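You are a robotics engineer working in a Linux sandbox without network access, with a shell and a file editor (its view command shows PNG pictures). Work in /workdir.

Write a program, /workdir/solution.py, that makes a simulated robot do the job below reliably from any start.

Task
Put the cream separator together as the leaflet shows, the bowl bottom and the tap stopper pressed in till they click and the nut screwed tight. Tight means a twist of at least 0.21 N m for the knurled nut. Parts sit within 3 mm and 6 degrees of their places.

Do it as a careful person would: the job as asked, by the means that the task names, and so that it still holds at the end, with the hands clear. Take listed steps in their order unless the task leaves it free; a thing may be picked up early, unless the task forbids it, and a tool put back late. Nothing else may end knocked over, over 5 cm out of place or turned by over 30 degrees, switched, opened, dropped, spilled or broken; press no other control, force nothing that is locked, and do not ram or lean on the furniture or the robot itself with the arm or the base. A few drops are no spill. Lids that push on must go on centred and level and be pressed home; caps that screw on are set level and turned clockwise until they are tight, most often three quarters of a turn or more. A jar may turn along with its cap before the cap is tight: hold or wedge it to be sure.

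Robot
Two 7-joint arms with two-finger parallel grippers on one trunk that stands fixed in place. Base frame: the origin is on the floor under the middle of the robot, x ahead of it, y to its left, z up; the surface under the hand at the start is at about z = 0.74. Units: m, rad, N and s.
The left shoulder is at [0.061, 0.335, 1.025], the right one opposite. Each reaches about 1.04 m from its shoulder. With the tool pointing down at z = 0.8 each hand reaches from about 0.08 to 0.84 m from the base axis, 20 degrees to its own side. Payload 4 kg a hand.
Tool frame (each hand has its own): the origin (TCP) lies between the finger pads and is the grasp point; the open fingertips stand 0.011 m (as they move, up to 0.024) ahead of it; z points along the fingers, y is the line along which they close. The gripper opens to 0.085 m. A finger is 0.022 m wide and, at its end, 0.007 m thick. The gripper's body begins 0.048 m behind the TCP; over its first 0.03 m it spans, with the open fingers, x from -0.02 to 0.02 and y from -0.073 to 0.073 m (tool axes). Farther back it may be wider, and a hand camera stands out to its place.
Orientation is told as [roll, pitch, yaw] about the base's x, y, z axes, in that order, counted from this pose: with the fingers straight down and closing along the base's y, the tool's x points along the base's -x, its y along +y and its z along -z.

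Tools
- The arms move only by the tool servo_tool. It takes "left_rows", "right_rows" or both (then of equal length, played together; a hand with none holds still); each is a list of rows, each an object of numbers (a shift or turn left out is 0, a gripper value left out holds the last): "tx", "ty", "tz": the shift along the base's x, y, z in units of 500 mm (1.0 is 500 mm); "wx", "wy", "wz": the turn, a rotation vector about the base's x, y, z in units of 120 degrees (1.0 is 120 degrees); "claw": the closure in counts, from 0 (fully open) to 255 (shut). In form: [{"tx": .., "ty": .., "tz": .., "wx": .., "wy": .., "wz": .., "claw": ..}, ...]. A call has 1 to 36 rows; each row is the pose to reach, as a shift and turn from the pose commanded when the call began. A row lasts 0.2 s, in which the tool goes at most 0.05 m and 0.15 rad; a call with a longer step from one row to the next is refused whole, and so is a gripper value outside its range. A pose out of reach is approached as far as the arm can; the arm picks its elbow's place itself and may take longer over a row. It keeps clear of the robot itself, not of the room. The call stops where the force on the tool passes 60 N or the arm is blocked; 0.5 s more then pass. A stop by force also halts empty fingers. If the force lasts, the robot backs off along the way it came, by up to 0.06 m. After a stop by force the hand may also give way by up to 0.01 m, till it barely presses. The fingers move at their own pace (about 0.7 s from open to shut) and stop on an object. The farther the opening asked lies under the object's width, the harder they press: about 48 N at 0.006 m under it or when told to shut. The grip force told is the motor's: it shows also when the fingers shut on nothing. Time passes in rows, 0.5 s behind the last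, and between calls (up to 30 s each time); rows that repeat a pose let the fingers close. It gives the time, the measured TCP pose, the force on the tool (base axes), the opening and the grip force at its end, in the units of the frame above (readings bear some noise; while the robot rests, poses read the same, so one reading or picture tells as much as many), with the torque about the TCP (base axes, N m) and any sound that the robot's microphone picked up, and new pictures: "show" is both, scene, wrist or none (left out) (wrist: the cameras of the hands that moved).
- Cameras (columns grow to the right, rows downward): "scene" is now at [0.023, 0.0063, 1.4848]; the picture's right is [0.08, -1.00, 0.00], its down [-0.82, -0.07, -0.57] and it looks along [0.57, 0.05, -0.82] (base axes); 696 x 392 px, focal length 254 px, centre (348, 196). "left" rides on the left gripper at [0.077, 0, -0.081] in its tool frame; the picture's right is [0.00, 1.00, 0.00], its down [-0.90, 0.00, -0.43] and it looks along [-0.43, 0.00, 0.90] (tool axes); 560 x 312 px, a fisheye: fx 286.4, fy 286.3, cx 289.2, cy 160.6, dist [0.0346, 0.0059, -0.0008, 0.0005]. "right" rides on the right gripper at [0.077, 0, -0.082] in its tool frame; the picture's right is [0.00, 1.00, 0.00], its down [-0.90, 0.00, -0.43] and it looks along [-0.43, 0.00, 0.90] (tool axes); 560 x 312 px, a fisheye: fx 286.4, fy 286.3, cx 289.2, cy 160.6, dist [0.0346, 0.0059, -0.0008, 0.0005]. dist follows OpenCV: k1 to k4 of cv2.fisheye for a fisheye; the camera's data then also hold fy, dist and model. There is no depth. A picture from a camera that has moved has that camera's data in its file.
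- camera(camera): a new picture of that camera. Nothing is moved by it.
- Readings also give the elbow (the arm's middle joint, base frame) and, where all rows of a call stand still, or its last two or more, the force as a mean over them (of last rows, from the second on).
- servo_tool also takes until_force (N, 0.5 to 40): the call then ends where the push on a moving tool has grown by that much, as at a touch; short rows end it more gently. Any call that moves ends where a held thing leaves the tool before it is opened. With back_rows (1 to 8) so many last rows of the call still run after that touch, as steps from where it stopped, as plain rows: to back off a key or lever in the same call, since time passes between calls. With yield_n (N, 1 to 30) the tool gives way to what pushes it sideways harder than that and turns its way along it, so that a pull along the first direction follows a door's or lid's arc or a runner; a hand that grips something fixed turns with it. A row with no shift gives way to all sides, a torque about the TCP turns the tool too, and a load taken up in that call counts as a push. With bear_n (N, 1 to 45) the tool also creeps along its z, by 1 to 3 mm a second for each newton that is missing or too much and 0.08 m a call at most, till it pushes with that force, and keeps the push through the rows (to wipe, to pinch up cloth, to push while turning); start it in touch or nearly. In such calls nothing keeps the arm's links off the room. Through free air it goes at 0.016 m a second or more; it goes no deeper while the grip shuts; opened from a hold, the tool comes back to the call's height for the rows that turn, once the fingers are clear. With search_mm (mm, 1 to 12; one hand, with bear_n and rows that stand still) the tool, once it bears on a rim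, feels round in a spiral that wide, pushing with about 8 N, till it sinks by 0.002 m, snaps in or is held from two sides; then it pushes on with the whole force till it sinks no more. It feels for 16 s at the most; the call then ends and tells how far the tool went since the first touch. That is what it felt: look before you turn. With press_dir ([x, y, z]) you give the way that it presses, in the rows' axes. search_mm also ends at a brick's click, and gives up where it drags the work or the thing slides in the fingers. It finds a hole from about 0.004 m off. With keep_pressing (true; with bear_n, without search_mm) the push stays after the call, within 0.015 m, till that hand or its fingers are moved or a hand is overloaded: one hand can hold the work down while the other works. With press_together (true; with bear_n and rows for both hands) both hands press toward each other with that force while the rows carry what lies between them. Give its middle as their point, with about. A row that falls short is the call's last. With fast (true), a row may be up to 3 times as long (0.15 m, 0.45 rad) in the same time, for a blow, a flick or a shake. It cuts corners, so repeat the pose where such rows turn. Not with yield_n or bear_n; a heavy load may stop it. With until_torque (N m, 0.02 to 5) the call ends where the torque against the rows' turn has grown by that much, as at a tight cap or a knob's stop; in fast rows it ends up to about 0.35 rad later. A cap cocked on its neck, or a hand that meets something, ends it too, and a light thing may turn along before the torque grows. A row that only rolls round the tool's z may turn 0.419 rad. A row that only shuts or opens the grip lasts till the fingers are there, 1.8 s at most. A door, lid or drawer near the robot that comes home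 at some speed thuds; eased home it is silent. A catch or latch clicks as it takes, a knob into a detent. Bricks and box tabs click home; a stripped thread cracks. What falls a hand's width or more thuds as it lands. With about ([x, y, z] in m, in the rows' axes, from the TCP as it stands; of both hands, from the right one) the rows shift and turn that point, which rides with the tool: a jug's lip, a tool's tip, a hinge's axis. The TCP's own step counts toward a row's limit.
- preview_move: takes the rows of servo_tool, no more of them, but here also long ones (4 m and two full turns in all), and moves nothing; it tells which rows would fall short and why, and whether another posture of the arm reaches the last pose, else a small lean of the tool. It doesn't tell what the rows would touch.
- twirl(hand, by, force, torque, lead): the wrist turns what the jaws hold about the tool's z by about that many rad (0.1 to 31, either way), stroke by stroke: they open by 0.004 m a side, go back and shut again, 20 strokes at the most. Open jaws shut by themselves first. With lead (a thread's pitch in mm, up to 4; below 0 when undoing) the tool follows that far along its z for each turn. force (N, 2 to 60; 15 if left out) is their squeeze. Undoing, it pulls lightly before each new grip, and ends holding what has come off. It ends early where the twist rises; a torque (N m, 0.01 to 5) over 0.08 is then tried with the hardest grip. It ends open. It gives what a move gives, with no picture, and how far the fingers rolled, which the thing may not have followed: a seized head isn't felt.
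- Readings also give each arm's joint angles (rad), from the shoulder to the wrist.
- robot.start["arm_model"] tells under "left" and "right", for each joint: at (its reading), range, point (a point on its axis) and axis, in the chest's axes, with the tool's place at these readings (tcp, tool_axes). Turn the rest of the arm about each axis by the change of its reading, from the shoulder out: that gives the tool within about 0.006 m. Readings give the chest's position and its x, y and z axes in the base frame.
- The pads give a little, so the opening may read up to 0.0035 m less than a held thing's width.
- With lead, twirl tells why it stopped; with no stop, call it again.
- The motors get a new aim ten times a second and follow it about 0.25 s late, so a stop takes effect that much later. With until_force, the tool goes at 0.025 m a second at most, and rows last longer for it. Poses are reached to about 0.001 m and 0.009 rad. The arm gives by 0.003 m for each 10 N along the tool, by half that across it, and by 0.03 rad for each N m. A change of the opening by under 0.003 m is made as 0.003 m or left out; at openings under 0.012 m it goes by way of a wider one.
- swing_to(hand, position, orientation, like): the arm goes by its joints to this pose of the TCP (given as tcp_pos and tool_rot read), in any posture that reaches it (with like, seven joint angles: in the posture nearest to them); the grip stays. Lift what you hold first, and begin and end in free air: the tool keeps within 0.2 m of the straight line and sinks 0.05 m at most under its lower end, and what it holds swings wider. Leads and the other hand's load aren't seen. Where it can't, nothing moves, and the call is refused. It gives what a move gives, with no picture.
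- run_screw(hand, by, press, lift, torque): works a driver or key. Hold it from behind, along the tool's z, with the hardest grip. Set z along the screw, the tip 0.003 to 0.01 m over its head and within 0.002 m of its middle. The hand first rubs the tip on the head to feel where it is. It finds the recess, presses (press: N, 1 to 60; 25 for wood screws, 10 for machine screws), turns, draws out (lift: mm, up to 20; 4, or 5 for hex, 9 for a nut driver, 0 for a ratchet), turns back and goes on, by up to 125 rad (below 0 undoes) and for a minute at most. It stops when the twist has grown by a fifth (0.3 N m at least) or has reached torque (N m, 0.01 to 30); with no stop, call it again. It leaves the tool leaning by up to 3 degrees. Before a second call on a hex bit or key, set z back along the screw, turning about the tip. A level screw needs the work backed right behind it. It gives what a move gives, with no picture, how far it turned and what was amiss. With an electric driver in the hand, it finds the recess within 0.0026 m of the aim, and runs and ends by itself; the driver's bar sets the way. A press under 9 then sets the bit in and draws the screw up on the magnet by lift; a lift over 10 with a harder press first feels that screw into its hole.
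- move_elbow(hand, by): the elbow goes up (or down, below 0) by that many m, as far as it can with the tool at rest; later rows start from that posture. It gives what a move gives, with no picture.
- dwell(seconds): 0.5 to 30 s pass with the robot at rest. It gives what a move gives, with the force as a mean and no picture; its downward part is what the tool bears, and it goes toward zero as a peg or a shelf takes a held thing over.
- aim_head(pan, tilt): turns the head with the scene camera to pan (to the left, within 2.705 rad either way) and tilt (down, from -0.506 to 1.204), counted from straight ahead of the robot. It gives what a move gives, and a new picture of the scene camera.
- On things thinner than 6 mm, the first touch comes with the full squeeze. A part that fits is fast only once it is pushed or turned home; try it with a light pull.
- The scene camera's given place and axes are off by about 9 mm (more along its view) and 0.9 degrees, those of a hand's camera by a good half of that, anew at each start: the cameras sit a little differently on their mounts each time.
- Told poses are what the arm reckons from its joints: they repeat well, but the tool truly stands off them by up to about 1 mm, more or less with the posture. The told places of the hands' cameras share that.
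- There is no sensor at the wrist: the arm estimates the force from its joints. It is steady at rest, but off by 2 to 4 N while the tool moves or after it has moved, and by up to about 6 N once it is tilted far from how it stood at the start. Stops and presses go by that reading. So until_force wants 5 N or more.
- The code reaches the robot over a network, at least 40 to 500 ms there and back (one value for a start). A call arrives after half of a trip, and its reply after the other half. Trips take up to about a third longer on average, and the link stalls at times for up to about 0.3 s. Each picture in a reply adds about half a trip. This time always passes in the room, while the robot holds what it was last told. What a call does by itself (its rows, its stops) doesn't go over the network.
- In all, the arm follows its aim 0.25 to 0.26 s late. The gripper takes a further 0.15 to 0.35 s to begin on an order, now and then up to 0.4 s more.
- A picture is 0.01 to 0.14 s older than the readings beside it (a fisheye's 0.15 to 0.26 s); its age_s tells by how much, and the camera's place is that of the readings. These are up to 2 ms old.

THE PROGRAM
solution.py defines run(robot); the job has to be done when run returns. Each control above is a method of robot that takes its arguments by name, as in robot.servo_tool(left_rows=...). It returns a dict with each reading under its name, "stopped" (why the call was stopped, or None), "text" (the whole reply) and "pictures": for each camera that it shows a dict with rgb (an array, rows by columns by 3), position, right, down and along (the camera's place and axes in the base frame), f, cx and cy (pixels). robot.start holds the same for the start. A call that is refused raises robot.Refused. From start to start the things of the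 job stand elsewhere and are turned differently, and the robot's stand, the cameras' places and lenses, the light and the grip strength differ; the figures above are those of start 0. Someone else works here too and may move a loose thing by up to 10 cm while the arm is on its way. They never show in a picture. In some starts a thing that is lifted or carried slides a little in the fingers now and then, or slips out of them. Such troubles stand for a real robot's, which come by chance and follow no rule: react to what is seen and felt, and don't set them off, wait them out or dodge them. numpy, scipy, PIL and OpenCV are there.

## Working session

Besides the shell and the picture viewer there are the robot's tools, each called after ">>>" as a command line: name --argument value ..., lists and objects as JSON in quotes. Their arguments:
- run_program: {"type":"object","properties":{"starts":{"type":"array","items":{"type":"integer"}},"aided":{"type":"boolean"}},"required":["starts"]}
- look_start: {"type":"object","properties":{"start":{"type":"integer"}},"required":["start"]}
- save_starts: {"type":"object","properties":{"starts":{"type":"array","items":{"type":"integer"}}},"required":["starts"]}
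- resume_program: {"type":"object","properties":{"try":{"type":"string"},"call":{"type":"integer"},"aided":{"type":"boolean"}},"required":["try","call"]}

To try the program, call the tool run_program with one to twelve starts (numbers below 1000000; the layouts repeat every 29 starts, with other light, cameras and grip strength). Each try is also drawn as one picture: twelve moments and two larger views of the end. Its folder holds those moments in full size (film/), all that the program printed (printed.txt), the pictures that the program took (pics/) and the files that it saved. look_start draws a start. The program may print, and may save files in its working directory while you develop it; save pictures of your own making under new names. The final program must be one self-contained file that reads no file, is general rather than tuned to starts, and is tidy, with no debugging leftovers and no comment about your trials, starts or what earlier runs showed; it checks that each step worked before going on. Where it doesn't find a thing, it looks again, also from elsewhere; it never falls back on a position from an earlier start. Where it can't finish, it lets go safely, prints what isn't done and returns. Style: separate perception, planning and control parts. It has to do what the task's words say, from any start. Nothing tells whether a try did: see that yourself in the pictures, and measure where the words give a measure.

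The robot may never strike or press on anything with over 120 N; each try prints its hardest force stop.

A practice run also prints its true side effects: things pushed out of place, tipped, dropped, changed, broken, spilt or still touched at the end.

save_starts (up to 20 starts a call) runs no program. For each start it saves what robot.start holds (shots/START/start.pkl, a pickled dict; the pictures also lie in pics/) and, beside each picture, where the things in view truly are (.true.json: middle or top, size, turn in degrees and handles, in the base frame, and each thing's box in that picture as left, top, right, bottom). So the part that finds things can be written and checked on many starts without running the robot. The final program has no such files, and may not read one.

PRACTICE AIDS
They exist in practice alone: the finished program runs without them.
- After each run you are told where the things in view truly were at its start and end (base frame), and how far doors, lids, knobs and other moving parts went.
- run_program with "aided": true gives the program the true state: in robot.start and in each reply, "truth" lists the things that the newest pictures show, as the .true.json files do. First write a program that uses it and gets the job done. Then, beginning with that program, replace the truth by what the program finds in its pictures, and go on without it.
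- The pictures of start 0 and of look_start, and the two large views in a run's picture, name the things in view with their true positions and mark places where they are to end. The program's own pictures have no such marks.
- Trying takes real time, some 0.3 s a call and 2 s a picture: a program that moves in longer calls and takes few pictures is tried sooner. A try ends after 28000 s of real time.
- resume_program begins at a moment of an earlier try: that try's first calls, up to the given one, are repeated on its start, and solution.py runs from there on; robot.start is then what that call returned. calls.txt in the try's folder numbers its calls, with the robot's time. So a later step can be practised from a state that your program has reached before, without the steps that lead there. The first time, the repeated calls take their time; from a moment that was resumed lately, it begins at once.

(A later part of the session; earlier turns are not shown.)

```bash
cd /workdir; cat src/f_planning.py
```

```text
# ======================================================================================
# Planning: grips, free room and ways
# ======================================================================================

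@dataclass(frozen=True)
class Grip:
    """A way to take a part, in millimetres and degrees.

    The pads close across the part's axis (radius 0) or on its wall. The point at `height` lies
    `depth` behind the fingertips. With a `band` of heights, the fingertips stop short of its far end,
    and what they cover of it is centred. The fingers lean from the part's axis, about the line
    along which they close, by one of `leans`.
    """

    radius: float
    height: float
    depth: float
    width: float
    opening: float
    leans: tuple
    band: tuple = None
    squeeze: float = 7.0
    cost: float = 0.0

    @property
    def closed(self):
        """The opening that is asked for to hold the part, in metres."""
        return max(self.width - self.squeeze, 0) * MM

    def holds(self, gap):
        """Whether an opening of the closed fingers shows that the part is between them."""
        return self.closed + 0.35 * (self.width * MM - self.closed) < gap < (self.width + 4) * MM

    def tool(self, lean):
        """The tool's pose in the part's frame."""
        R = turn_y(lean * DEG) @ TOOL_DOWN
        tips = np.array([0, self.radius, self.height]) + self.depth * R[:, 2]
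        if self.band:
            pad = np.mgrid[-11:11.1:0.5, 0:1, -PAD_LENGTH / MM:0.1:0.5].reshape(3, -1).T @ R.T
            heights, (low, high) = tips[2] + pad[:, 2], self.band
            rise = max(low - heights.min(), 0) if abs(lean) <= 90 else min(high - heights.max(), 0)
            tips += (-tips[0] - pad[np.abs(heights + rise - (low + high) / 2) <= (high - low) / 2, 0].mean(), 0, rise)
        return Pose(tips * MM - fingertip(self.width * MM) * R[:, 2], R)


@dataclass(frozen=True)
class Part:
    """What the job needs to know about a kind of part, in millimetres and degrees.

    `seat` is its height over the table when in place, `proud` how much higher it rests before it is
    pressed or screwed home, `drop` how far it may slide down by itself, and `spout` its heading on
    the base. It is put there with a lean of at most `most_lean`; some leans have an extra cost.
    """

    seat: float
    grips: tuple
    most_lean: float = 50
    lean_costs: tuple = ()
    drop: float = 0.0
    spout: float = 0.0
    proud: float = 0.0


SIDEWAYS = (60, 75, 90, 105)
UPENDED = (120, 130, 140, 160, 180)


def wall_grips(radius, width, band, opening, leans=(0, 12, 24, 36, 48, 60), **options):
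    height = band[leans[0] > 90]
    return tuple(Grip(side * radius, height, 5, width, opening, leans, band, **options) for side in (-1, 1))


def skirt_grips(depth):
    return wall_grips(52.3, 3.5, (0, depth), 14, UPENDED, cost=1)


PARTS = {
    "bowl bottom": Part(92, (Grip(0, 42, 12, 14, 32, (50, 58, 66, 74, 82, 90, 100, 111, 125, 140)),
                             Grip(0, 58, 9, 14, 32, (40, 50, 58, 66, 74, 82, 90, 100, 111, 125), cost=0.3),
                             Grip(0, 72, 12, 14, 32, (0, 15, 30), cost=0.3),
                             Grip(0, 76, 8, 14, 28, (45, *SIDEWAYS, 120), cost=1.5),
                             Grip(0, 5, 6, 74, 85, (105, *UPENDED), cost=2)), most_lean=91, proud=7),
    "rubber ring": Part(102, wall_grips(33.3, 5.4, (0.6, 5.6), 15, (0, 24, 30, 36, 42, 52, 62)), drop=4),
    "milk distributor": Part(106, (Grip(0, 38, 12, 21, 40, (0, 10, 20, 30, 40, 50, *SIDEWAYS)),
                                     Grip(0, 42, 6, 21, 36, (0, 20, 40, *SIDEWAYS, 120), cost=0.5),
                                     Grip(0, 1, 4.5, 54, 66, (105, *UPENDED), squeeze=5, cost=1))),
    "cone disc": Part(111, (Grip(0, 1, 4.5, 56, 68, (0, 8, 16, 24, *SIDEWAYS, *UPENDED), squeeze=5),
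                            Grip(0, 1, 4.5, 56, 64, (0, 15, 30, 45), (-0.3, 2), squeeze=5, cost=0.6)), drop=18),
    "necked disc": Part(135, (Grip(0, 22, 5, 28.7, 44, (0, 10, 20, 30, 45), (16.5, 28.4)),
                              Grip(0, 27, 5, 28.7, 44, SIDEWAYS, cost=1),
                              Grip(0, 1, 4.5, 56, 68, (*SIDEWAYS, *UPENDED), squeeze=5, cost=1))),
    "bowl hood": Part(107, (Grip(0, 55, 5, 39, 56, (0, 10, 20, 30, 40), (49, 61.5)),
                            Grip(0, 58, 6, 39, 56, SIDEWAYS, cost=1),
                            Grip(0, 14, 10, 72, 85, (0, 30, *SIDEWAYS, *UPENDED), cost=1.5))),
    "knurled nut": Part(168.5, (Grip(0, 6.5, 5, 32, 46, (0, 3, 6, 9, 24, 36, 48, 132, 140, 160, 180), (1.6, 11.4)),
                                Grip(0, 6.5, 6, 32, 46, (*SIDEWAYS, 120))),
                        most_lean=9, lean_costs=((3, 1.2), (6, 2.4), (9, 3.6)), proud=9),
    "skim milk spout": Part(90.5, (*wall_grips(56.9, 3.7, (55, 67.6), 14), *skirt_grips(5.5),
                                   *wall_grips(54.7, 7.8, (0, 24), 18, UPENDED)), spout=180),
    "cream spout": Part(152.3, (*wall_grips(56.8, 3.7, (19, 35.4), 15), *skirt_grips(5.5)), spout=235),
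    "float chamber": Part(181.5, (*wall_grips(57.3, 3, (29.5, 39.2), 15), *skirt_grips(5.5))),
    "milk float": Part(193, (Grip(0, 20, 4, 12.6, 30, (0, 10, 20, 30, 45), (16, 24.2)),
                             Grip(0, 7, 5, 50, 64, (0, 15, 30), (1.6, 12), cost=1),
                             Grip(0, 6, 5, 50, 64, (*SIDEWAYS, *UPENDED), cost=1)), drop=12),
    "milk tank": Part(214, (*wall_grips(86, 2.5, (62, 92.5), 18), *skirt_grips(3.4))),
    "tap stopper": Part(224, (Grip(0, 96, 8, 25.5, 40, (0, 15, 30, 40, 50, 58, 66, 76, 90, 105)),
                              Grip(0, 96, 3, 25.5, 40, (40, 50, 58, 66, 76, 90, 105, 120), cost=0.3),
                              *(Grip(0, height, 3, 12, 26, (70, 90, 110, 130, 160, 180), cost=2) for height in (25, 60))),
                        most_lean=67, lean_costs=((30, 2), (40, 2), (50, 2)), proud=7),
}

TURNS = [Pose(R=turn_z(angle)) for angle in np.arange(0, 360, 15) * DEG]
BODY_SHAPE = Shape(HAND_BODY)
FOREARM_SHAPE = Shape([rod(WHITE, 48, (0, 0, z), (0, 0, z + 30)) for z in range(-30, 300, 30)])
AMPLE = 8 * MM
STANDOFF = 45 * MM
MOST_DROP = 40 * MM
DETOUR_COST = 4.0


@lru_cache(maxsize=None)
def finger_shapes(gap_mm):
    return Shape(finger_pads(gap_mm * MM)), Shape(finger_links(gap_mm * MM))


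class Obstacles:
    """The table and some things on it, made ready for many checks of distance."""

    def __init__(self, things):
        self.things = list(things)
        self.hulls = [thing.pose.place(thing.shape.hull) for thing in self.things]
        self.low = np.reshape([hull.min(0) for hull in self.hulls], (-1, 3))
        self.high = np.reshape([hull.max(0) for hull in self.hulls], (-1, 3))

    def room(self, shape, pose, limit=AMPLE):
        """The distance of a shape at a pose from the nearest obstacle (below 0 in overlap), up to a limit."""
        points = pose.place(shape.hull)
        low, high = points.min(0), points.max(0)
        room, reach = min(limit, low[2] - TABLE), max(limit, 0)
        for k in np.nonzero(((self.low < high + reach) & (self.high > low - reach)).all(1))[0]:
            thing = self.things[k]
            for solid, local in ((thing.shape, thing.pose.local(points)), (shape, pose.local(self.hulls[k]))):
                near = ((local > solid.low - reach) & (local < solid.high + reach)).all(1)
                if near.any():
                    room = min(room, solid.distance(local[near]).min())
        return room

    def hand_room(self, kinematics, pose, gap, limit=AMPLE):
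        """How much room the hand and forearm have beyond the least that each piece of them needs."""
        pads, links = finger_shapes(round(gap / MM))
        room = limit
        for shape, need in ((BODY_SHAPE, 6 * MM), (pads, 0.5 * MM), (links, 2 * MM), (FOREARM_SHAPE, 25 * MM)):
            if room > -3 * MM:
                at = kinematics.forearm(pose) if shape is FOREARM_SHAPE else pose
                room = self.room(shape, at, room + need) - need
        return room


def upright_frame(thing):
    """The thing's pose, turned about its own axis so that its y is level, if its shape allows that."""
    pose = thing.pose
    return Pose(pose.p, turn_z(heading(pose.axis)) @ turn_y(pose.tilt)) if thing.shape.symmetric else pose


def change(shape, before, after):
    """The least motion that takes a shape from one pose to another."""
    R = turn(swing(before.axis, after.axis)) @ before.R if shape.symmetric else after.R
    return Pose(after.p, R) @ before.inverse()


def resting_pose(shape, R):
    """The pose of a turned shape that rests on the table, with its centre over the base frame's origin."""
    return Pose([*-(R @ shape.centre)[:2], TABLE - (shape.hull @ R[2]).min()], R)


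@dataclass
class Stop:
    """Where the tool takes or leaves a part (with the part's pose), and the way back from there."""

    tool: Pose
    part: Pose
    way: np.ndarray
    cost: float
    drop: float = 0.0


@dataclass
class Transfer:
    hand: str
    grip: Grip
    pick: Stop
    place: Stop
    cost: float
    final: bool = True


class Planner:
    """Chooses hands, grips and ways among the things that are known."""

    def __init__(self, kinematics, things, shunned):
        self.kinematics, self.things, self.shunned = kinematics, things, shunned

    def obstacles(self, *left_out):
        return Obstacles(thing for thing in self.things if thing not in left_out)

    def ease(self, hand, tools):
        """The cost of tool poses: the arm's strain, the tool's tilt, reaching across, and past trouble."""
        kinematics = self.kinematics[hand]
        p, R = np.array([tool.p for tool in tools]), np.array([tool.R for tool in tools])
        tilt = np.arccos(np.clip(-R[:, 2, 2], -1, 1))
        across = np.maximum(-np.sign(kinematics.shoulder[1]) * p[:, 1], 0)
        spin = kinematics.upright_posture(p, R)[0][:, 6]
        trouble = sum(2 * np.exp(-((p - pose.p) ** 2).sum(1) / 0.1 ** 2 - ((R - pose.R) ** 2).sum((1, 2)) / 0.3)
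                      for side, pose in self.shunned if side == hand)
        return (kinematics.strain(p, R) + 0.8 * tilt ** 2 + 3 * R[:, 2, 1] ** 2 + (across / 0.15) ** 2 + trouble
                + 0.08 * spin ** 2 + np.where((across > 0.25) | (tilt > 92 * DEG), np.inf, 0))

    def stop(self, hand, thing, grip, part, tool, obstacles, most_drop=0.0, straight_up=False):
        """Checks the room for taking or leaving the thing at a pose. Returns None if there is too little."""
        kinematics, opening = self.kinematics[hand], grip.opening * MM
        drop = 0.0
        while (room := min(obstacles.hand_room(kinematics, tool.raised(drop), gap)
                           for gap in (grip.width * MM, opening))) <= 0:
            drop += max(1.5 * MM, -room)
            if drop > most_drop:
                return None
        itself = Obstacles([thing.at(part.raised(drop))])
        snug = min(obstacles.room(thing.shape, part), 0) - MM
        up = unit(UP - tool.R[:, 1] * tool.R[2, 1])
        for extra, way in ((0, up), (0.3, -tool.axis))[:1 if straight_up else 2]:
            least = room
            for back in (0.0, 0.012, 0.026, STANDOFF):
                away = tool.raised(drop).shifted(back * way)
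                for near in (itself, obstacles):
                    least = min(least, near.hand_room(kinematics, away, opening) + 2 * MM)
                if least <= 2 * MM * (room > 2 * MM) or obstacles.room(thing.shape, part.shifted(back * way)) < snug:
                    break
            else:
                if np.isfinite(kinematics.strain(away.p, away.R)):
                    crowding = 1.0 * (1 - min(least / (4 * MM), 1)) ** 2 + 0.3 * (1 - least / AMPLE)
                    return Stop(tool, part, way, extra + crowding * (drop == 0) + drop / 0.02, drop)
        return None

    def best_stop(self, hand, thing, grip, parts, tools, ease, obstacles, bound, **options):
        best = None
        for k in np.argsort(ease):
            if ease[k] >= (min(best.cost - 0.15 - best.drop / 0.02, bound) if best else bound):
                break
            stop = self.stop(hand, thing, grip, parts[k], tools[k], obstacles, **options)
            if stop:
                stop.cost += ease[k]
                best = stop if best is None or stop.cost < best.cost else best
        return best

    def grasps(self, part):
        """Every hand, grip and lean for a part, with the tool's pose in the part's frame."""
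        for grip in part.grips:
            for lean in sorted({sign * lean for lean in grip.leans for sign in (-1, 1)} - {-180}):
                yield from ((hand, grip, lean, grip.tool(lean)) for hand in HANDS)

    def to_seat(self, thing, seat, bound=14.0, moved=None):
        """The best hand and grip for bringing the thing to its seat, or None if none costs under the bound."""
        part, start = PARTS[thing.name], upright_frame(thing)
        obstacles = self.obstacles(thing, moved)
        spins, azimuths = (TURNS, TURNS[:1]) if thing.shape.symmetric else (TURNS[:1], TURNS)
        picks, places = [start @ spin for spin in spins], [seat @ spin for spin in spins]
        options = []
        for (hand, grip, lean, held), azimuth in itertools.product(self.grasps(part), azimuths):
            if abs(lean) <= part.most_lean:
                tools = [[pose @ azimuth @ held for pose in poses] for poses in (picks, places)]
                ease = [self.ease(hand, poses) for poses in tools]
                ease[1] += dict(part.lean_costs).get(abs(lean), 0)
                options.append((grip.cost + ease[0].min() + ease[1].min(), hand, grip, tools, ease))
        best = None
        for least, hand, grip, tools, ease in sorted(options, key=lambda option: option[0]):
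            if least >= bound:
                break
            place = self.best_stop(hand, thing, grip, places, tools[1], ease[1], obstacles,
                                   bound - grip.cost - ease[0].min(), most_drop=part.drop * MM, straight_up=True)
            pick = place and self.best_stop(hand, thing, grip, picks, tools[0], ease[0], obstacles,
                                            bound - grip.cost - place.cost)
            if pick and grip.cost + pick.cost + place.cost < bound:
                best = Transfer(hand, grip, pick, place, grip.cost + pick.cost + place.cost)
                bound = best.cost - 0.2
        return best

    def free_places(self, thing, region, count=4):
        """Clear spots on the table, well apart, the handiest first."""
        taken, places = (~region).astype(np.uint8), []
        for other in self.things:
            if other is not thing:
                cells = np.array(cell_of(other.pose.place(other.shape.hull))[::-1], np.int32).T
                cv2.fillConvexPoly(taken, cv2.convexHull(np.ascontiguousarray(cells)), 1)
        room = cv2.distanceTransform(1 - taken, cv2.DIST_L2, 3) * CELL - thing.shape.radius
        reach = np.min([np.linalg.norm(GRID - k.shoulder[:2], axis=2) for k in self.kinematics.values()], axis=0)
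        worth = (np.minimum(room, 0.08) - 0.6 * np.maximum(np.abs(reach - 0.5) - 0.08, 0)
                 - 0.1 * np.linalg.norm(GRID - thing.centre[:2], axis=2))
        worth[room < 0.012] = -np.inf
        while len(places) < count and np.isfinite(worth.max()):
            places.append(GRID.reshape(-1, 2)[worth.argmax()])
            worth[near_cells(places[-1], 0.12)] = -np.inf
        return places

    def settings(self, hand, thing, grip, held, places):
        """Poses of a part and of the tool that holds it, with costs, for leaving the part at some places.

        It is left as it usually rests, or so tilted that it falls into that attitude, or else as it lies now.
        """
        rest = RESTING_TILTS[thing.name][0] if thing.name == "tap stopper" else 0
        tilts = {**{rest + tilt: 2 * (tilt / 45) ** 2 for tilt in (0, 15, 30, 45, 55)}, round(thing.pose.tilt / DEG): 6}
        tilts[rest] = 0
        square = turn_z(np.pi / 2 - heading(held.R[:, 1]))
        hand_points = np.vstack([BODY_SHAPE.hull, finger_shapes(grip.opening)[1].hull])
        moves = [Pose([*place, 0]) @ spin for place in places for spin in TURNS[::2]]
        parts, tools, costs = [], [], []
        for (tilt, cost), sign in itertools.product(tilts.items(), (-1, 1)):
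            part = resting_pose(thing.shape, turn_y(sign * tilt * DEG) @ square)
            tool = part @ held
            drop = max(0, TABLE + 6 * MM - tool.place(hand_points)[:, 2].min())
            if drop < MOST_DROP and tool.axis[2] < 0.05:
                parts += [move @ part for move in moves]
                tools += [move @ tool for move in moves]
                costs += [cost + drop / 0.03 + 0.3 * k for k in range(len(places)) for _ in TURNS[::2]]
        return parts, tools, self.ease(hand, tools) + costs if tools else np.array([np.inf])

    def set_down(self, hand, thing, grip, held, places, bound=20.0):
        """The best stop for leaving a thing, which is held in a given way, at one of some free places."""
        return self.best_stop(hand, thing, grip, *self.settings(hand, thing, grip, held, places),
                              self.obstacles(thing), bound, most_drop=MOST_DROP, straight_up=True)

    def to_table(self, thing, region, bound=20.0):
        """The best hand and grip for moving the thing to a free place and righting it, or None."""
        start, obstacles, places = upright_frame(thing), self.obstacles(thing), self.free_places(thing, region)
        options, best = [], None
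        for hand, grip, _, held in self.grasps(PARTS[thing.name]):
            tools = [start @ spin @ held for spin in TURNS]
            ease = self.ease(hand, tools)
            if ease.min() < bound:
                rest = grip.cost + self.settings(hand, thing, grip, held, places)[2].min()
                options.append((ease.min() + rest, rest, hand, grip, tools, ease))
        for least, rest, hand, grip, tools, ease in sorted(options, key=lambda option: option[0]):
            if least >= bound:
                break
            pick = self.best_stop(hand, thing, grip, [start] * len(tools), tools, ease, obstacles, bound - rest)
            place = pick and self.set_down(hand, thing, grip, start.inverse() @ pick.tool, places,
                                           bound - grip.cost - pick.cost)
            if place and grip.cost + pick.cost + place.cost < bound:
                best = Transfer(hand, grip, pick, place, grip.cost + pick.cost + place.cost, final=False)
                bound = best.cost - 0.2
        return best

    def next_transfer(self, thing, seat, region):
        """Brings the thing to its seat or, if that is too awkward, to where it can be taken better."""
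        direct = self.to_seat(thing, seat)
        if not direct:
            return self.to_table(thing, region)
        spare = direct.cost - DETOUR_COST
        first = spare > 0 and self.to_table(thing, region, spare)
        worthwhile = first and self.to_seat(thing.at(first.place.part), seat, spare - first.cost, moved=thing)
        return first if worthwhile else direct

    def press(self, point):
        """A hand, and a pose in which its shut fingertips rest on a point, as upright as the arm allows."""
        obstacles, choices = self.obstacles(), []
        for hand, side, lean in itertools.product(HANDS, range(0, 360, 30), range(-30, 31, 5)):
            R = tool_axes(side * DEG, lean * DEG)
            tool = Pose(point - R @ (-np.clip(lean / 20, -1, 1) * 9 * MM, 0, fingertip(0)), R)
            cost = self.ease(hand, [tool, tool.raised(STANDOFF)]).mean() + 0.15 * abs(lean)
            choices.append((cost, hand, tool))
        for cost, hand, tool in sorted(choices, key=lambda choice: choice[0]):
            if np.isfinite(cost) and obstacles.hand_room(self.kinematics[hand], tool.raised(0.012), 0.0) > 0:
                return hand, tool
        return None, None

    def hover(self, shape, target):
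        """How far over its target a part is well clear of all that it has to go onto or into."""
        obstacles = self.obstacles()
        for height in np.arange(0.12, 0.014, -0.004):
            if obstacles.room(shape, target.raised(height), 0.011) < 0.01:
                break
        return height + 0.004

    def viewpoints(self, hand, mount, thing, distance, earlier):
        """Tool poses that have the thing in view at about a distance, each with a cost."""
        obstacles, centre = self.obstacles(), thing.centre
        points = thing.pose.place(thing.shape.skin[::len(thing.shape.skin) // 30 + 1])
        poses = [Pose(centre - R @ (0.015, 0, ahead + 0.4 * thing.shape.radius), R)
                 for side, lean in itertools.product(range(0, 360, 30), (-10, 10, 30))
                 for R in [tool_axes(side * DEG, lean * DEG)] for ahead in (distance, distance + 0.08)]
        sights = unit([(pose @ mount).p - centre for pose in poses])
        costs = self.ease(hand, poses) + np.tile((0, 1.5), len(poses) // 2)
        for view in earlier:
            costs += 3 * np.exp(-((sights - unit(view.camera.p - centre)) ** 2).sum(1) / 0.4 ** 2)
        choices = []
        for k in np.argsort(costs):
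            if np.isfinite(costs[k]) and len(choices) < 8 and obstacles.hand_room(
                    self.kinematics[hand], poses[k], MAX_GAP, 0.021) > 0.02:
                eye = (poses[k] @ mount).p
                hidden = np.any([other.hides(points, eye) for other in self.things if other is not thing], axis=0)
                choices.append((costs[k] + 4 * hidden.mean(), poses[k]))
        return choices

    def ways(self, hand, start, goal):
        """Ways from one tool pose to another, the lowest first: up, across and down."""
        kinematics, low, high = self.kinematics[hand], *sorted((start.p[2], goal.p[2]))
        for height in sorted({*(low + np.arange(0, 0.5, 0.03)), high}):
            a, b = (kinematics.eased(pose, height) if height > pose.p[2] else pose for pose in (start, goal))
            up = [*glide(start, a, 0.025), a] if a is not start else []
            down = [b, *glide(b, goal, 0.02)] if b is not goal else []
            yield [*up, *glide(a, b), *down]
            yield [*up, *kinematics.sweep(a, b), *down]
            for share in (0.5, 0.1, 0.9) if height >= high else ():
                middle = a.p + share * (b.p - a.p)
                easy = kinematics.within_reach(Pose(middle, tool_axes(heading(middle - kinematics.shoulder), 20 * DEG)),
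                                               0.66)
                yield [*up, *kinematics.sweep(a, easy), *kinematics.sweep(easy, b), *down]

    def route(self, hand, start, goal, gap, held=None):
        """The lowest way with room from one tool pose to another, or None.

        The pose of a held thing is given in the tool's frame. Near the two ends, as little room will
        do as there is at the end itself.
        """
        kinematics, obstacles, limit = self.kinematics[hand], self.obstacles(), 0.03

        def rooms(pose):
            return np.array([obstacles.hand_room(kinematics, pose, gap, limit),
                             obstacles.room(held.shape, pose @ held.pose, limit) if held else limit])

        def need(pose):
            return np.minimum(margin, np.min([room - 2 * MM + widening * max(np.hypot(*(pose.p - end.p)[:2]) - 0.01, 0)
                                              for end, room in ends], axis=0))

        def is_clear(path):
            found = np.zeros((len(path), 2))
            for k in np.argsort(np.abs(np.arange(len(path)) - len(path) // 2) % 4, kind="stable"):
                found[k] = rooms(path[k])
                if (found[k] < need(path[k])).any():
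                    return False
            between = (pose for k, (a, b) in enumerate(zip(path, path[1:])) if found[k:k + 2].min() < limit - MM
                       for pose in glide(a, b, 8 * MM, 0.05)[:-1])
            return all((rooms(pose) >= 0.7 * need(pose) - MM).all() for pose in between)

        def way_out(end):
            """The poses that lead sideways from an end to where the way up is free."""
            for distance, angle in [(0, 0), *itertools.product((0.025, 0.05, 0.08, 0.12), range(0, 360, 30))]:
                aside = [end, *glide(end, end.shifted(distance * level(angle * DEG)), 0.015)]
                path = aside + glide(aside[-1], kinematics.eased(aside[-1], end.p[2] + 0.12), 0.025)
                if kinematics.can_follow(path) and is_clear(path):
                    return aside
            return [end]

        ends = [(end, rooms(end)) for end in (start, goal)]
        for margin, widening, dodge in ((0.02, 0.15, False), (0.008, 0.04, False), (0.005, 0.03, True), (0, 0, True)):
            first, last = (way_out(end) if dodge else [end] for end in (start, goal))
            for middle in self.ways(hand, first[-1], last[-1]):
                path = [*first, *middle, *last[-2::-1]]
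                if kinematics.can_follow(path) and is_clear(path):
                    return path[1:]
        return None
```

```bash
cd /workdir; cat src/h_job.py
```

```text
# ======================================================================================
# The job
# ======================================================================================

STEPS = ("bowl bottom", "rubber ring", "milk distributor", *["cone disc"] * 6, "necked disc", "bowl hood",
         "knurled nut", "skim milk spout", "cream spout", "float chamber", "milk float", "milk tank", "tap stopper")
CLICKING = ("bowl bottom", "tap stopper")
ATTEMPTS = 14
DISC_PITCH = 4 * MM
TOUCH = 8.0
NUT_TORQUE = 0.35
NUT_LEAD = 1.2 * MM
TALLEST_PART = 0.1


class Setback(Exception):
    """A step did not go as meant; it can be tried again."""


@dataclass
class Load:
    """A part in the fingers, with its pose in the tool's frame and the plan for it."""

    arm: Arm
    plan: Transfer
    grasped: Thing
    held: Thing
    setbacks: int = 0

    @property
    def thing(self):
        return self.held.at(self.arm.pose @ self.held.pose)


class Job:
    def __init__(self, robot):
        self.rig = Rig(robot)
        self.arms = self.rig.arms
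        self.scene = self.active = self.load = None
        self.spindle, self.shunned, self.surveys = {}, [], 0

    @property
    def planner(self):
        return Planner({hand: arm.kinematics for hand, arm in self.arms.items()}, self.scene.things, self.shunned)

    def setback(self, what, arm, pose):
        """A setback that later plans keep away from the tool pose for."""
        self.shunned.append((arm.hand, pose))
        return Setback(what)

    # ---------------------------------------------------------------- getting about

    def go(self, arm, goal, gap=None):
        """Takes the arm, and what it holds, to a pose by a way with room. An empty hand feels its way down."""
        self.use(arm)
        held = self.load and self.load.held
        path = self.planner.route(arm.hand, arm.aim, goal, max(arm.gap, gap or 0), held)
        if path is None:
            raise self.setback("no way has enough room", arm, goal)
        free = len(path)
        while not held and free and path[free - 1].p[2] < TABLE + TALLEST_PART + fingertip(0):
            free -= 1
        if arm.follow(path[:free], gap) and arm.follow(path[free:], gap, until_force=2 * TOUCH):
            return
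        if held:
            self.check_grip()
        arm.move(arm.kinematics.eased(arm.aim, arm.aim.p[2] + STANDOFF), step=0.02)
        raise self.setback("the arm was stopped on its way", arm, goal)

    def use(self, arm):
        """Only one arm is over the table at a time."""
        if self.active not in (None, arm):
            self.go(self.active, self.active.parking)
            self.active.swing_to(self.active.parking)
        self.active = arm

    # ---------------------------------------------------------------- looking

    def survey(self, arm):
        """Pictures of the arm's half of the table from high above, each time from a little elsewhere."""
        views, shift = [], (0, 0.04, -0.04)[self.surveys // 2 % 3]
        for x, y, lean in ((0.52, 0.42, 20), (0.76, 0.42, 28), (0.76, 0.12, 28), (0.52, 0.12, 20)):
            R = tool_axes(0, lean * DEG)
            eye = np.array([x - abs(shift), (y + shift) * arm.side, TABLE + 0.46])
            arm.move(Pose(eye - R @ arm.mount.p, R))
            views.append(arm.look())
        arm.move(arm.parking)
        self.surveys += 1
        return views

    def calibrate(self, arm, base):
        """Looks at the base from all around to learn where the hand's camera sits. Returns the base as seen."""
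        top, views = base.pose.p + 0.096 * UP, []
        outward = heading(top - arm.kinematics.shoulder)
        above = arm.kinematics.within_reach(Pose(top + 0.25 * UP, tool_axes(outward, 10 * DEG)))
        arm.move(above)
        for side, lean, ahead in ((0, 25, 0.11), (75, 15, 0.09), (130, -15, 0.09), (0, 10, 0.07), (-75, 15, 0.09),
                                  (-130, -15, 0.09)):
            R = turn(level(outward - np.pi / 2) * 12 * DEG * (side != 0)) @ tool_axes(outward + side * DEG, lean * DEG)
            arm.move(arm.kinematics.within_reach(Pose(top - ahead * R[:, 2], R)), MAX_GAP if side else 0.03)
            views.append(arm.look())
        arm.move(above)
        arm.move(arm.parking)
        base = base.at(base.pose)
        calibrate(arm.mount, views, [base], [stiffness((0.02, 0.02, 0.5 * MM), (0.002, 0.002, 0.1))], views[:2])
        return judge(base, views, ())

    def take_stock(self):
        """Finds the base, calibrates both cameras on it, and notes where everything lies."""
        for arm in self.arms.values():
            if not self.surveys:
                arm.move(arm.aim.raised(max(0.0, TABLE + 0.38 - arm.aim.p[2])))
                arm.swing_to(arm.parking) or arm.move(arm.parking)
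        views = [view for arm in self.arms.values() for view in self.survey(arm)]
        base = find_fixture("base", views, np.arange(0, 360, 10) * DEG)
        print(f"  base stencil {base.score:.2f}")
        seen = {hand: self.calibrate(arm, base) for hand, arm in self.arms.items()}
        print(f"  base seen {[round(found.score, 2) for found in seen.values()]}")
        for view in views:
            vars(view).pop("open_mask", None)
        self.spindle = {hand: found.pose.p[:2] for hand, found in seen.items()}
        base.pose = Pose([*np.mean(list(self.spindle.values()), axis=0), TABLE],
                         turn_z(heading(sum(found.pose.R[:, 0] for found in seen.values()))))
        self.scene = Scene(base, views)

    def inspect(self, thing, views, count, distance=0.14, loyalty=0.7):
        """Adds pictures of the thing, from sides that the views lack, till there are so many."""
        while len(views) < count:
            choices = [(cost + (3 if views else loyalty) * (arm is not self.active), arm, pose)
                       for arm in self.arms.values()
                       for cost, pose in self.planner.viewpoints(arm.hand, arm.mount, thing, distance, views)]
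            if not choices:
                raise Setback(f"the {thing.name} is out of the cameras' reach")
            _, arm, pose = min(choices, key=lambda choice: choice[0])
            self.go(arm, pose, MAX_GAP)
            views.append(arm.look())
        return views

    def places_to_search(self, name, last_seen):
        """Takes pictures of ever wider places. Yields them, each time with a region and a kind of ground."""
        scene = self.scene
        if last_seen is not None:
            spot = Thing(name, SHAPES[name], Pose([*last_seen[:2], TABLE + 0.03]))
            views = self.inspect(spot, [], 3, 0.28)
            for thing in [thing for thing in scene.loose if np.linalg.norm(thing.centre - spot.centre) < 0.2]:
                scene.confirm(thing, views, views)
            yield views, OpenGround, scene.table & near_cells(last_seen, 0.22)
            yield views, Ledges, near_cells(last_seen, 0.16)
        views = []
        for arm in self.arms.values():
            self.go(arm, arm.parking, MAX_GAP)
            views += self.survey(arm)
        yield views, OpenGround, scene.table
        yield views, Ledges, scene.table
        for angle in np.arange(45, 360, 90) * DEG:
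            foot = scene.base.pose.p + 0.07 * level(angle)
            views = self.inspect(Thing(name, SHAPES[name], Pose(foot)), [], 2, 0.18)
            for ground in (OpenGround, Ledges):
                yield views, ground, near_cells(foot, 0.08)

    def look_for(self, name, last_seen=None):
        """Searches for a part till a close look bears it out, and notes it."""
        scene = self.scene
        if last_seen is not None and name == self.due and np.linalg.norm((last_seen - scene.base.pose.p)[:2]) < 0.1:
            expected = Thing(name, SHAPES[name], self.seat(name))
            views = self.inspect(expected, [], 2, 0.1)
            found = fit_seated(expected, views, scene.around(expected))
            if scene.bears_out(found, views):
                return scene.loose.append(found)
        for views, ground, region in self.places_to_search(name, last_seen):
            found = scene.search(name, views, ground, region, all_tilts(name))
            if found and found.score > 0.7 * SURE:
                views = self.inspect(found, [], 2)
                found = fit_fallen(found, views, scene.around(found))
                if scene.bears_out(found, views):
                    return scene.loose.append(found)
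        raise Setback(f"the {name} is nowhere to be seen")

    def check_around(self, thing, views):
        """Brings the thing and its neighbours up to date with the last of the views."""
        for other in list(self.scene.loose):
            if np.linalg.norm(other.centre - thing.centre) < other.shape.radius + thing.shape.radius + 0.04:
                self.scene.confirm(other, views, views[-1:])
        if self.scene.missing:
            raise self.setback(f"the {self.scene.missing[0].name} is not where it was", self.active, self.active.aim)

    # ---------------------------------------------------------------- taking and putting

    @property
    def due(self):
        return STEPS[len(self.scene.mounted)]

    def seat(self, name, hand=None):
        """Where the part belongs, as one hand or both have measured it."""
        base, part = self.scene.base.pose, PARTS[name]
        height = part.seat * MM + DISC_PITCH * sum(thing.name == name for thing in self.scene.mounted)
        return Pose([*self.spindle.get(hand, base.p[:2]), TABLE + height], turn_z(base.yaw + part.spout * DEG))

    def sits(self, thing, proud=0.0):
        """Whether the thing is on its seat, or no more than so many millimetres proud of it."""
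        seat = self.seat(thing.name)
        off, turned = (thing.pose.p - seat.p) / MM, 0 if thing.shape.symmetric else wrap(thing.pose.yaw - seat.yaw)
        return (np.hypot(*off[:2]) < 2.7 and -2.7 < off[2] < 2.7 + proud and thing.pose.tilt < 5 * DEG
                and abs(turned) < 4 * DEG)

    def take(self, thing):
        """Has a close look at the thing, plans its transfer, grips it and lifts it."""
        scene = self.scene
        views = self.inspect(thing, [], 1 + (thing.pose.tilt > 3 * DEG))
        self.check_around(thing, views)
        plan = self.planner.next_transfer(thing, self.seat(thing.name), scene.table)
        if not plan:
            raise self.setback(f"no grip on the {thing.name} has room", self.active, self.active.aim)
        arm, grip, way, planned = self.arms[plan.hand], plan.grip, plan.pick.way, thing.pose
        self.go(arm, plan.pick.tool.shifted(STANDOFF * way), grip.opening * MM)
        self.check_around(thing, [*views, arm.look()])
        tool = change(thing.shape, planned, thing.pose) @ plan.pick.tool
        if rows_between(tool, plan.pick.tool, 5 * MM) > 1:
            raise Setback(f"the {thing.name} lies otherwise than planned for")
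        near, back = tool.shifted(0.6 * STANDOFF * way), tool.shifted(STANDOFF * way)
        if not arm.follow(glide(arm.aim, near) + glide(near, tool, 0.01), until_force=TOUCH + 2):
            arm.move(back)
            raise self.setback(f"the fingers met something on the way to the {thing.name}", arm, tool)
        arm.grip(grip.closed)
        scene.loose.remove(thing)
        if not grip.holds(arm.gap):
            arm.grip(grip.opening * MM)
            arm.move(back)
            scene.missing.append(thing)
            raise self.setback(f"the fingers did not close on the {thing.name}", arm, tool)
        grasped = thing.at(arm.pose.inverse() @ thing.pose)
        self.load = Load(arm, plan, grasped, grasped)
        arm.move(back, step=0.015)
        self.check_load()

    def check_grip(self):
        """Makes sure that the part is still between the fingers."""
        load = self.load
        load.arm.rest()
        if not load.plan.grip.holds(load.arm.gap):
            self.scene.missing.append(load.thing)
            self.load = None
            raise Setback(f"the {load.held.name} slipped out of the fingers")

    def check_load(self):
        """Sees how the part sits in the fingers now."""
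        load = self.load
        view = load.arm.look()
        if not load.plan.grip.holds(load.arm.gap):
            self.check_grip()
        found, slid = fit_held(load.grasped, view)
        if found.score > 0.8 * SURE:
            load.held, load.grasped = found, found if slid else load.grasped

    def tool_for(self, target, near):
        """The tool pose, close to a given one, with which the held part is at the target."""
        held = self.load.held
        return change(held.shape, near @ held.pose, target) @ near

    def set_aside(self):
        """Changes the plan for the held part: it goes to a free place on the table."""
        load, planner = self.load, self.planner
        places = planner.free_places(load.thing, self.scene.table)
        stop = planner.set_down(load.arm.hand, load.thing, load.plan.grip, load.held.pose.inverse(), places)
        load.plan.place, load.plan.final = stop or load.plan.pick, False

    def put(self):
        """Brings the held part over its target, lowers it there and lets go. Returns the part."""
        load = self.load
        arm, plan, name = load.arm, load.plan, load.held.name
        target = self.seat(name, arm.hand) if plan.final else plan.place.part
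        hover = max(self.planner.hover(load.held.shape, target), plan.place.drop + 0.012)
        self.go(arm, self.tool_for(target, plan.place.tool).raised(hover))
        self.check_load()
        tool = self.tool_for(target, plan.place.tool)
        arm.move(tool.raised(hover), step=0.01)
        self.lower(tool, target, hover)
        if plan.final and name == "knurled nut":
            self.screw_tight()
        thing, self.load = load.held.at(target), None
        arm.grip(plan.grip.opening * MM)
        self.scene.loose.append(thing)
        arm.move(arm.aim.shifted(STANDOFF * plan.place.way), step=0.015)
        return thing

    def lower(self, tool, target, hover):
        """Lowers the held part till it rests. If it catches on the way to its seat, it feels for the way in."""
        load = self.load
        arm, drop = load.arm, load.plan.place.drop
        enough = max(drop, PARTS[load.held.name].proud * MM) + 2 * MM
        for feel in (True, False):
            arm.move(arm.aim.raised(tool.p[2] + (drop or -4 * MM) - arm.aim.p[2]), step=0.006, until_force=TOUCH)
            if not load.plan.grip.holds(arm.gap):
                self.check_grip()
            print(f"  {load.held.name}: rests {(load.thing.pose.p[2] - target.p[2]) / MM:.1f} mm over its place")
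            if load.thing.pose.p[2] - target.p[2] < enough or not load.plan.final:
                return
            if feel:
                arm.bear(TOUCH, search_mm=4)
        arm.move(arm.aim.raised(tool.p[2] + hover - arm.aim.p[2]), step=0.01, until_force=25)
        raise self.setback(f"the {load.held.name} caught on its way down", arm, tool)

    # ---------------------------------------------------------------- making fast

    def screw_tight(self):
        """Starts the nut on its thread under a light push, and turns it down till it is tight."""
        arm = self.load.arm
        arm.bear(TOUCH)
        for _ in range(6):
            self.rig.fastened = arm.twirl(25, NUT_TORQUE, NUT_LEAD)
            print(f"  twirled: {(self.load.thing.pose.p[2] - self.seat('knurled nut').p[2]) / MM:.1f} {self.rig.fastened}")
            if self.rig.fastened:
                return

    def press_home(self, thing):
        """Presses on top of the part with shut fingers, harder and harder, till it clicks."""
        hand, tool = self.planner.press(thing.pose.place(thing.shape.high[2] * UP))
        if not hand:
            raise Setback(f"the top of the {thing.name} is out of reach")
        arm = self.arms[hand]
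        self.go(arm, tool.raised(0.025))
        arm.grip(0.0)
        arm.move(tool.raised(-0.012), step=0.005, until_force=TOUCH)
        for force in (20, 32, 45):
            if not self.rig.fastened:
                arm.bear(force, rows=8)
                print(f"  pressed {force}: {(arm.pose.p[2] - tool.p[2]) / MM:.1f} {self.rig.fastened}")
        if not self.rig.fastened:
            arm.move(arm.aim.raised(-0.018), step=0.002)
        arm.move(tool.raised(STANDOFF), step=0.015)

    # ---------------------------------------------------------------- the steps

    def check_seat(self, thing, views, proud=0.0):
        """Looks whether the part sits on its seat, if need be from more sides, and notes its pose."""
        expected, others = thing.at(self.seat(thing.name)), self.scene.around(thing)
        for count in (2, 4):
            found = fit_seated(expected, self.inspect(thing, views, count, 0.1), others)
            print(f"  {thing.name}: seen at {(found.pose.p - expected.pose.p) / MM} tilt {found.pose.tilt / DEG:.1f} "
                  f"yaw {wrap(found.pose.yaw - expected.pose.yaw) / DEG * (not thing.shape.symmetric):.1f} score {found.score:.2f}")
            if found.score > SURE and self.sits(found, proud):
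                break
        thing.pose = found.pose
        return found.score > 0.7 * SURE and self.sits(found, proud)

    def seat_lost(self, thing):
        self.scene.loose.remove(thing)
        self.scene.missing.append(thing)
        return Setback(f"the {thing.name} does not sit right")

    def check_top(self):
        """Makes sure that the part mounted last still sits, or else counts it as loose again."""
        scene = self.scene
        if scene.mounted and not PARTS[scene.mounted[-1].name].proud:
            thing = scene.mounted.pop()
            scene.loose.append(thing)
            if not self.check_seat(thing, []):
                raise self.seat_lost(thing)
            self.count_in(thing)

    def count_in(self, thing):
        self.scene.loose.remove(thing)
        self.scene.mounted.append(thing.at(self.seat(thing.name)))

    def next_part(self):
        """Finds what is missing, and returns the loose part of the kind that is due, nearest to its seat."""
        scene = self.scene
        while scene.missing:
            thing = scene.missing.pop()
            self.look_for(thing.name, thing.centre)
        if not any(thing.name == self.due for thing in scene.loose):
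            self.look_for(self.due)
        return min((thing for thing in scene.loose if thing.name == self.due),
                   key=lambda thing: np.linalg.norm(thing.centre - self.seat(self.due).p))

    def attempt(self):
        """One try at the step that is due, from wherever the last one left off."""
        name, views = self.due, []
        proud = PARTS[name].proud
        if not self.load:
            thing = self.next_part()
            if name == "knurled nut" and not self.rig.fastened or not self.sits(thing, proud):
                self.take(thing)
        if load := self.load:
            if load.setbacks >= 2:
                self.set_aside()
            thing = self.put()
            if not load.plan.final:
                self.scene.missing.append(self.scene.loose.pop())
                return self.check_top() if load.setbacks >= 2 else None
            views.append(load.arm.look())
        if name in CLICKING and not self.rig.fastened:
            if not self.check_seat(thing, views, proud):
                raise self.seat_lost(thing)
            self.press_home(thing)
            views = []
        if proud and not self.rig.fastened:
            self.take(thing)
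            raise Setback(f"the {name} is not fast")
        if not self.check_seat(thing, views):
            if not proud:
                raise self.seat_lost(thing)
            print(f"The {name} is fast, but could not be seen to sit right.")
        self.count_in(thing)
        self.rig.fastened = False

    def step(self):
        """Tries the step that is due till it is done. Tells whether it is."""
        goal = len(self.scene.mounted) + 1
        for _ in range(ATTEMPTS):
            try:
                self.attempt()
            except Setback as setback:
                print(f"Step {len(self.scene.mounted) + 1}: {setback}.")
                if self.load:
                    self.load.setbacks += 1
            if len(self.scene.mounted) == goal:
                return True
        return False

    def finish(self):
        for arm in self.arms.values():
            self.go(arm, arm.parking)


def run(robot):
    job = Job(robot)
    job.take_stock()
    while len(job.scene.mounted) < len(STEPS) and job.step():
        pass
    job.finish()
```

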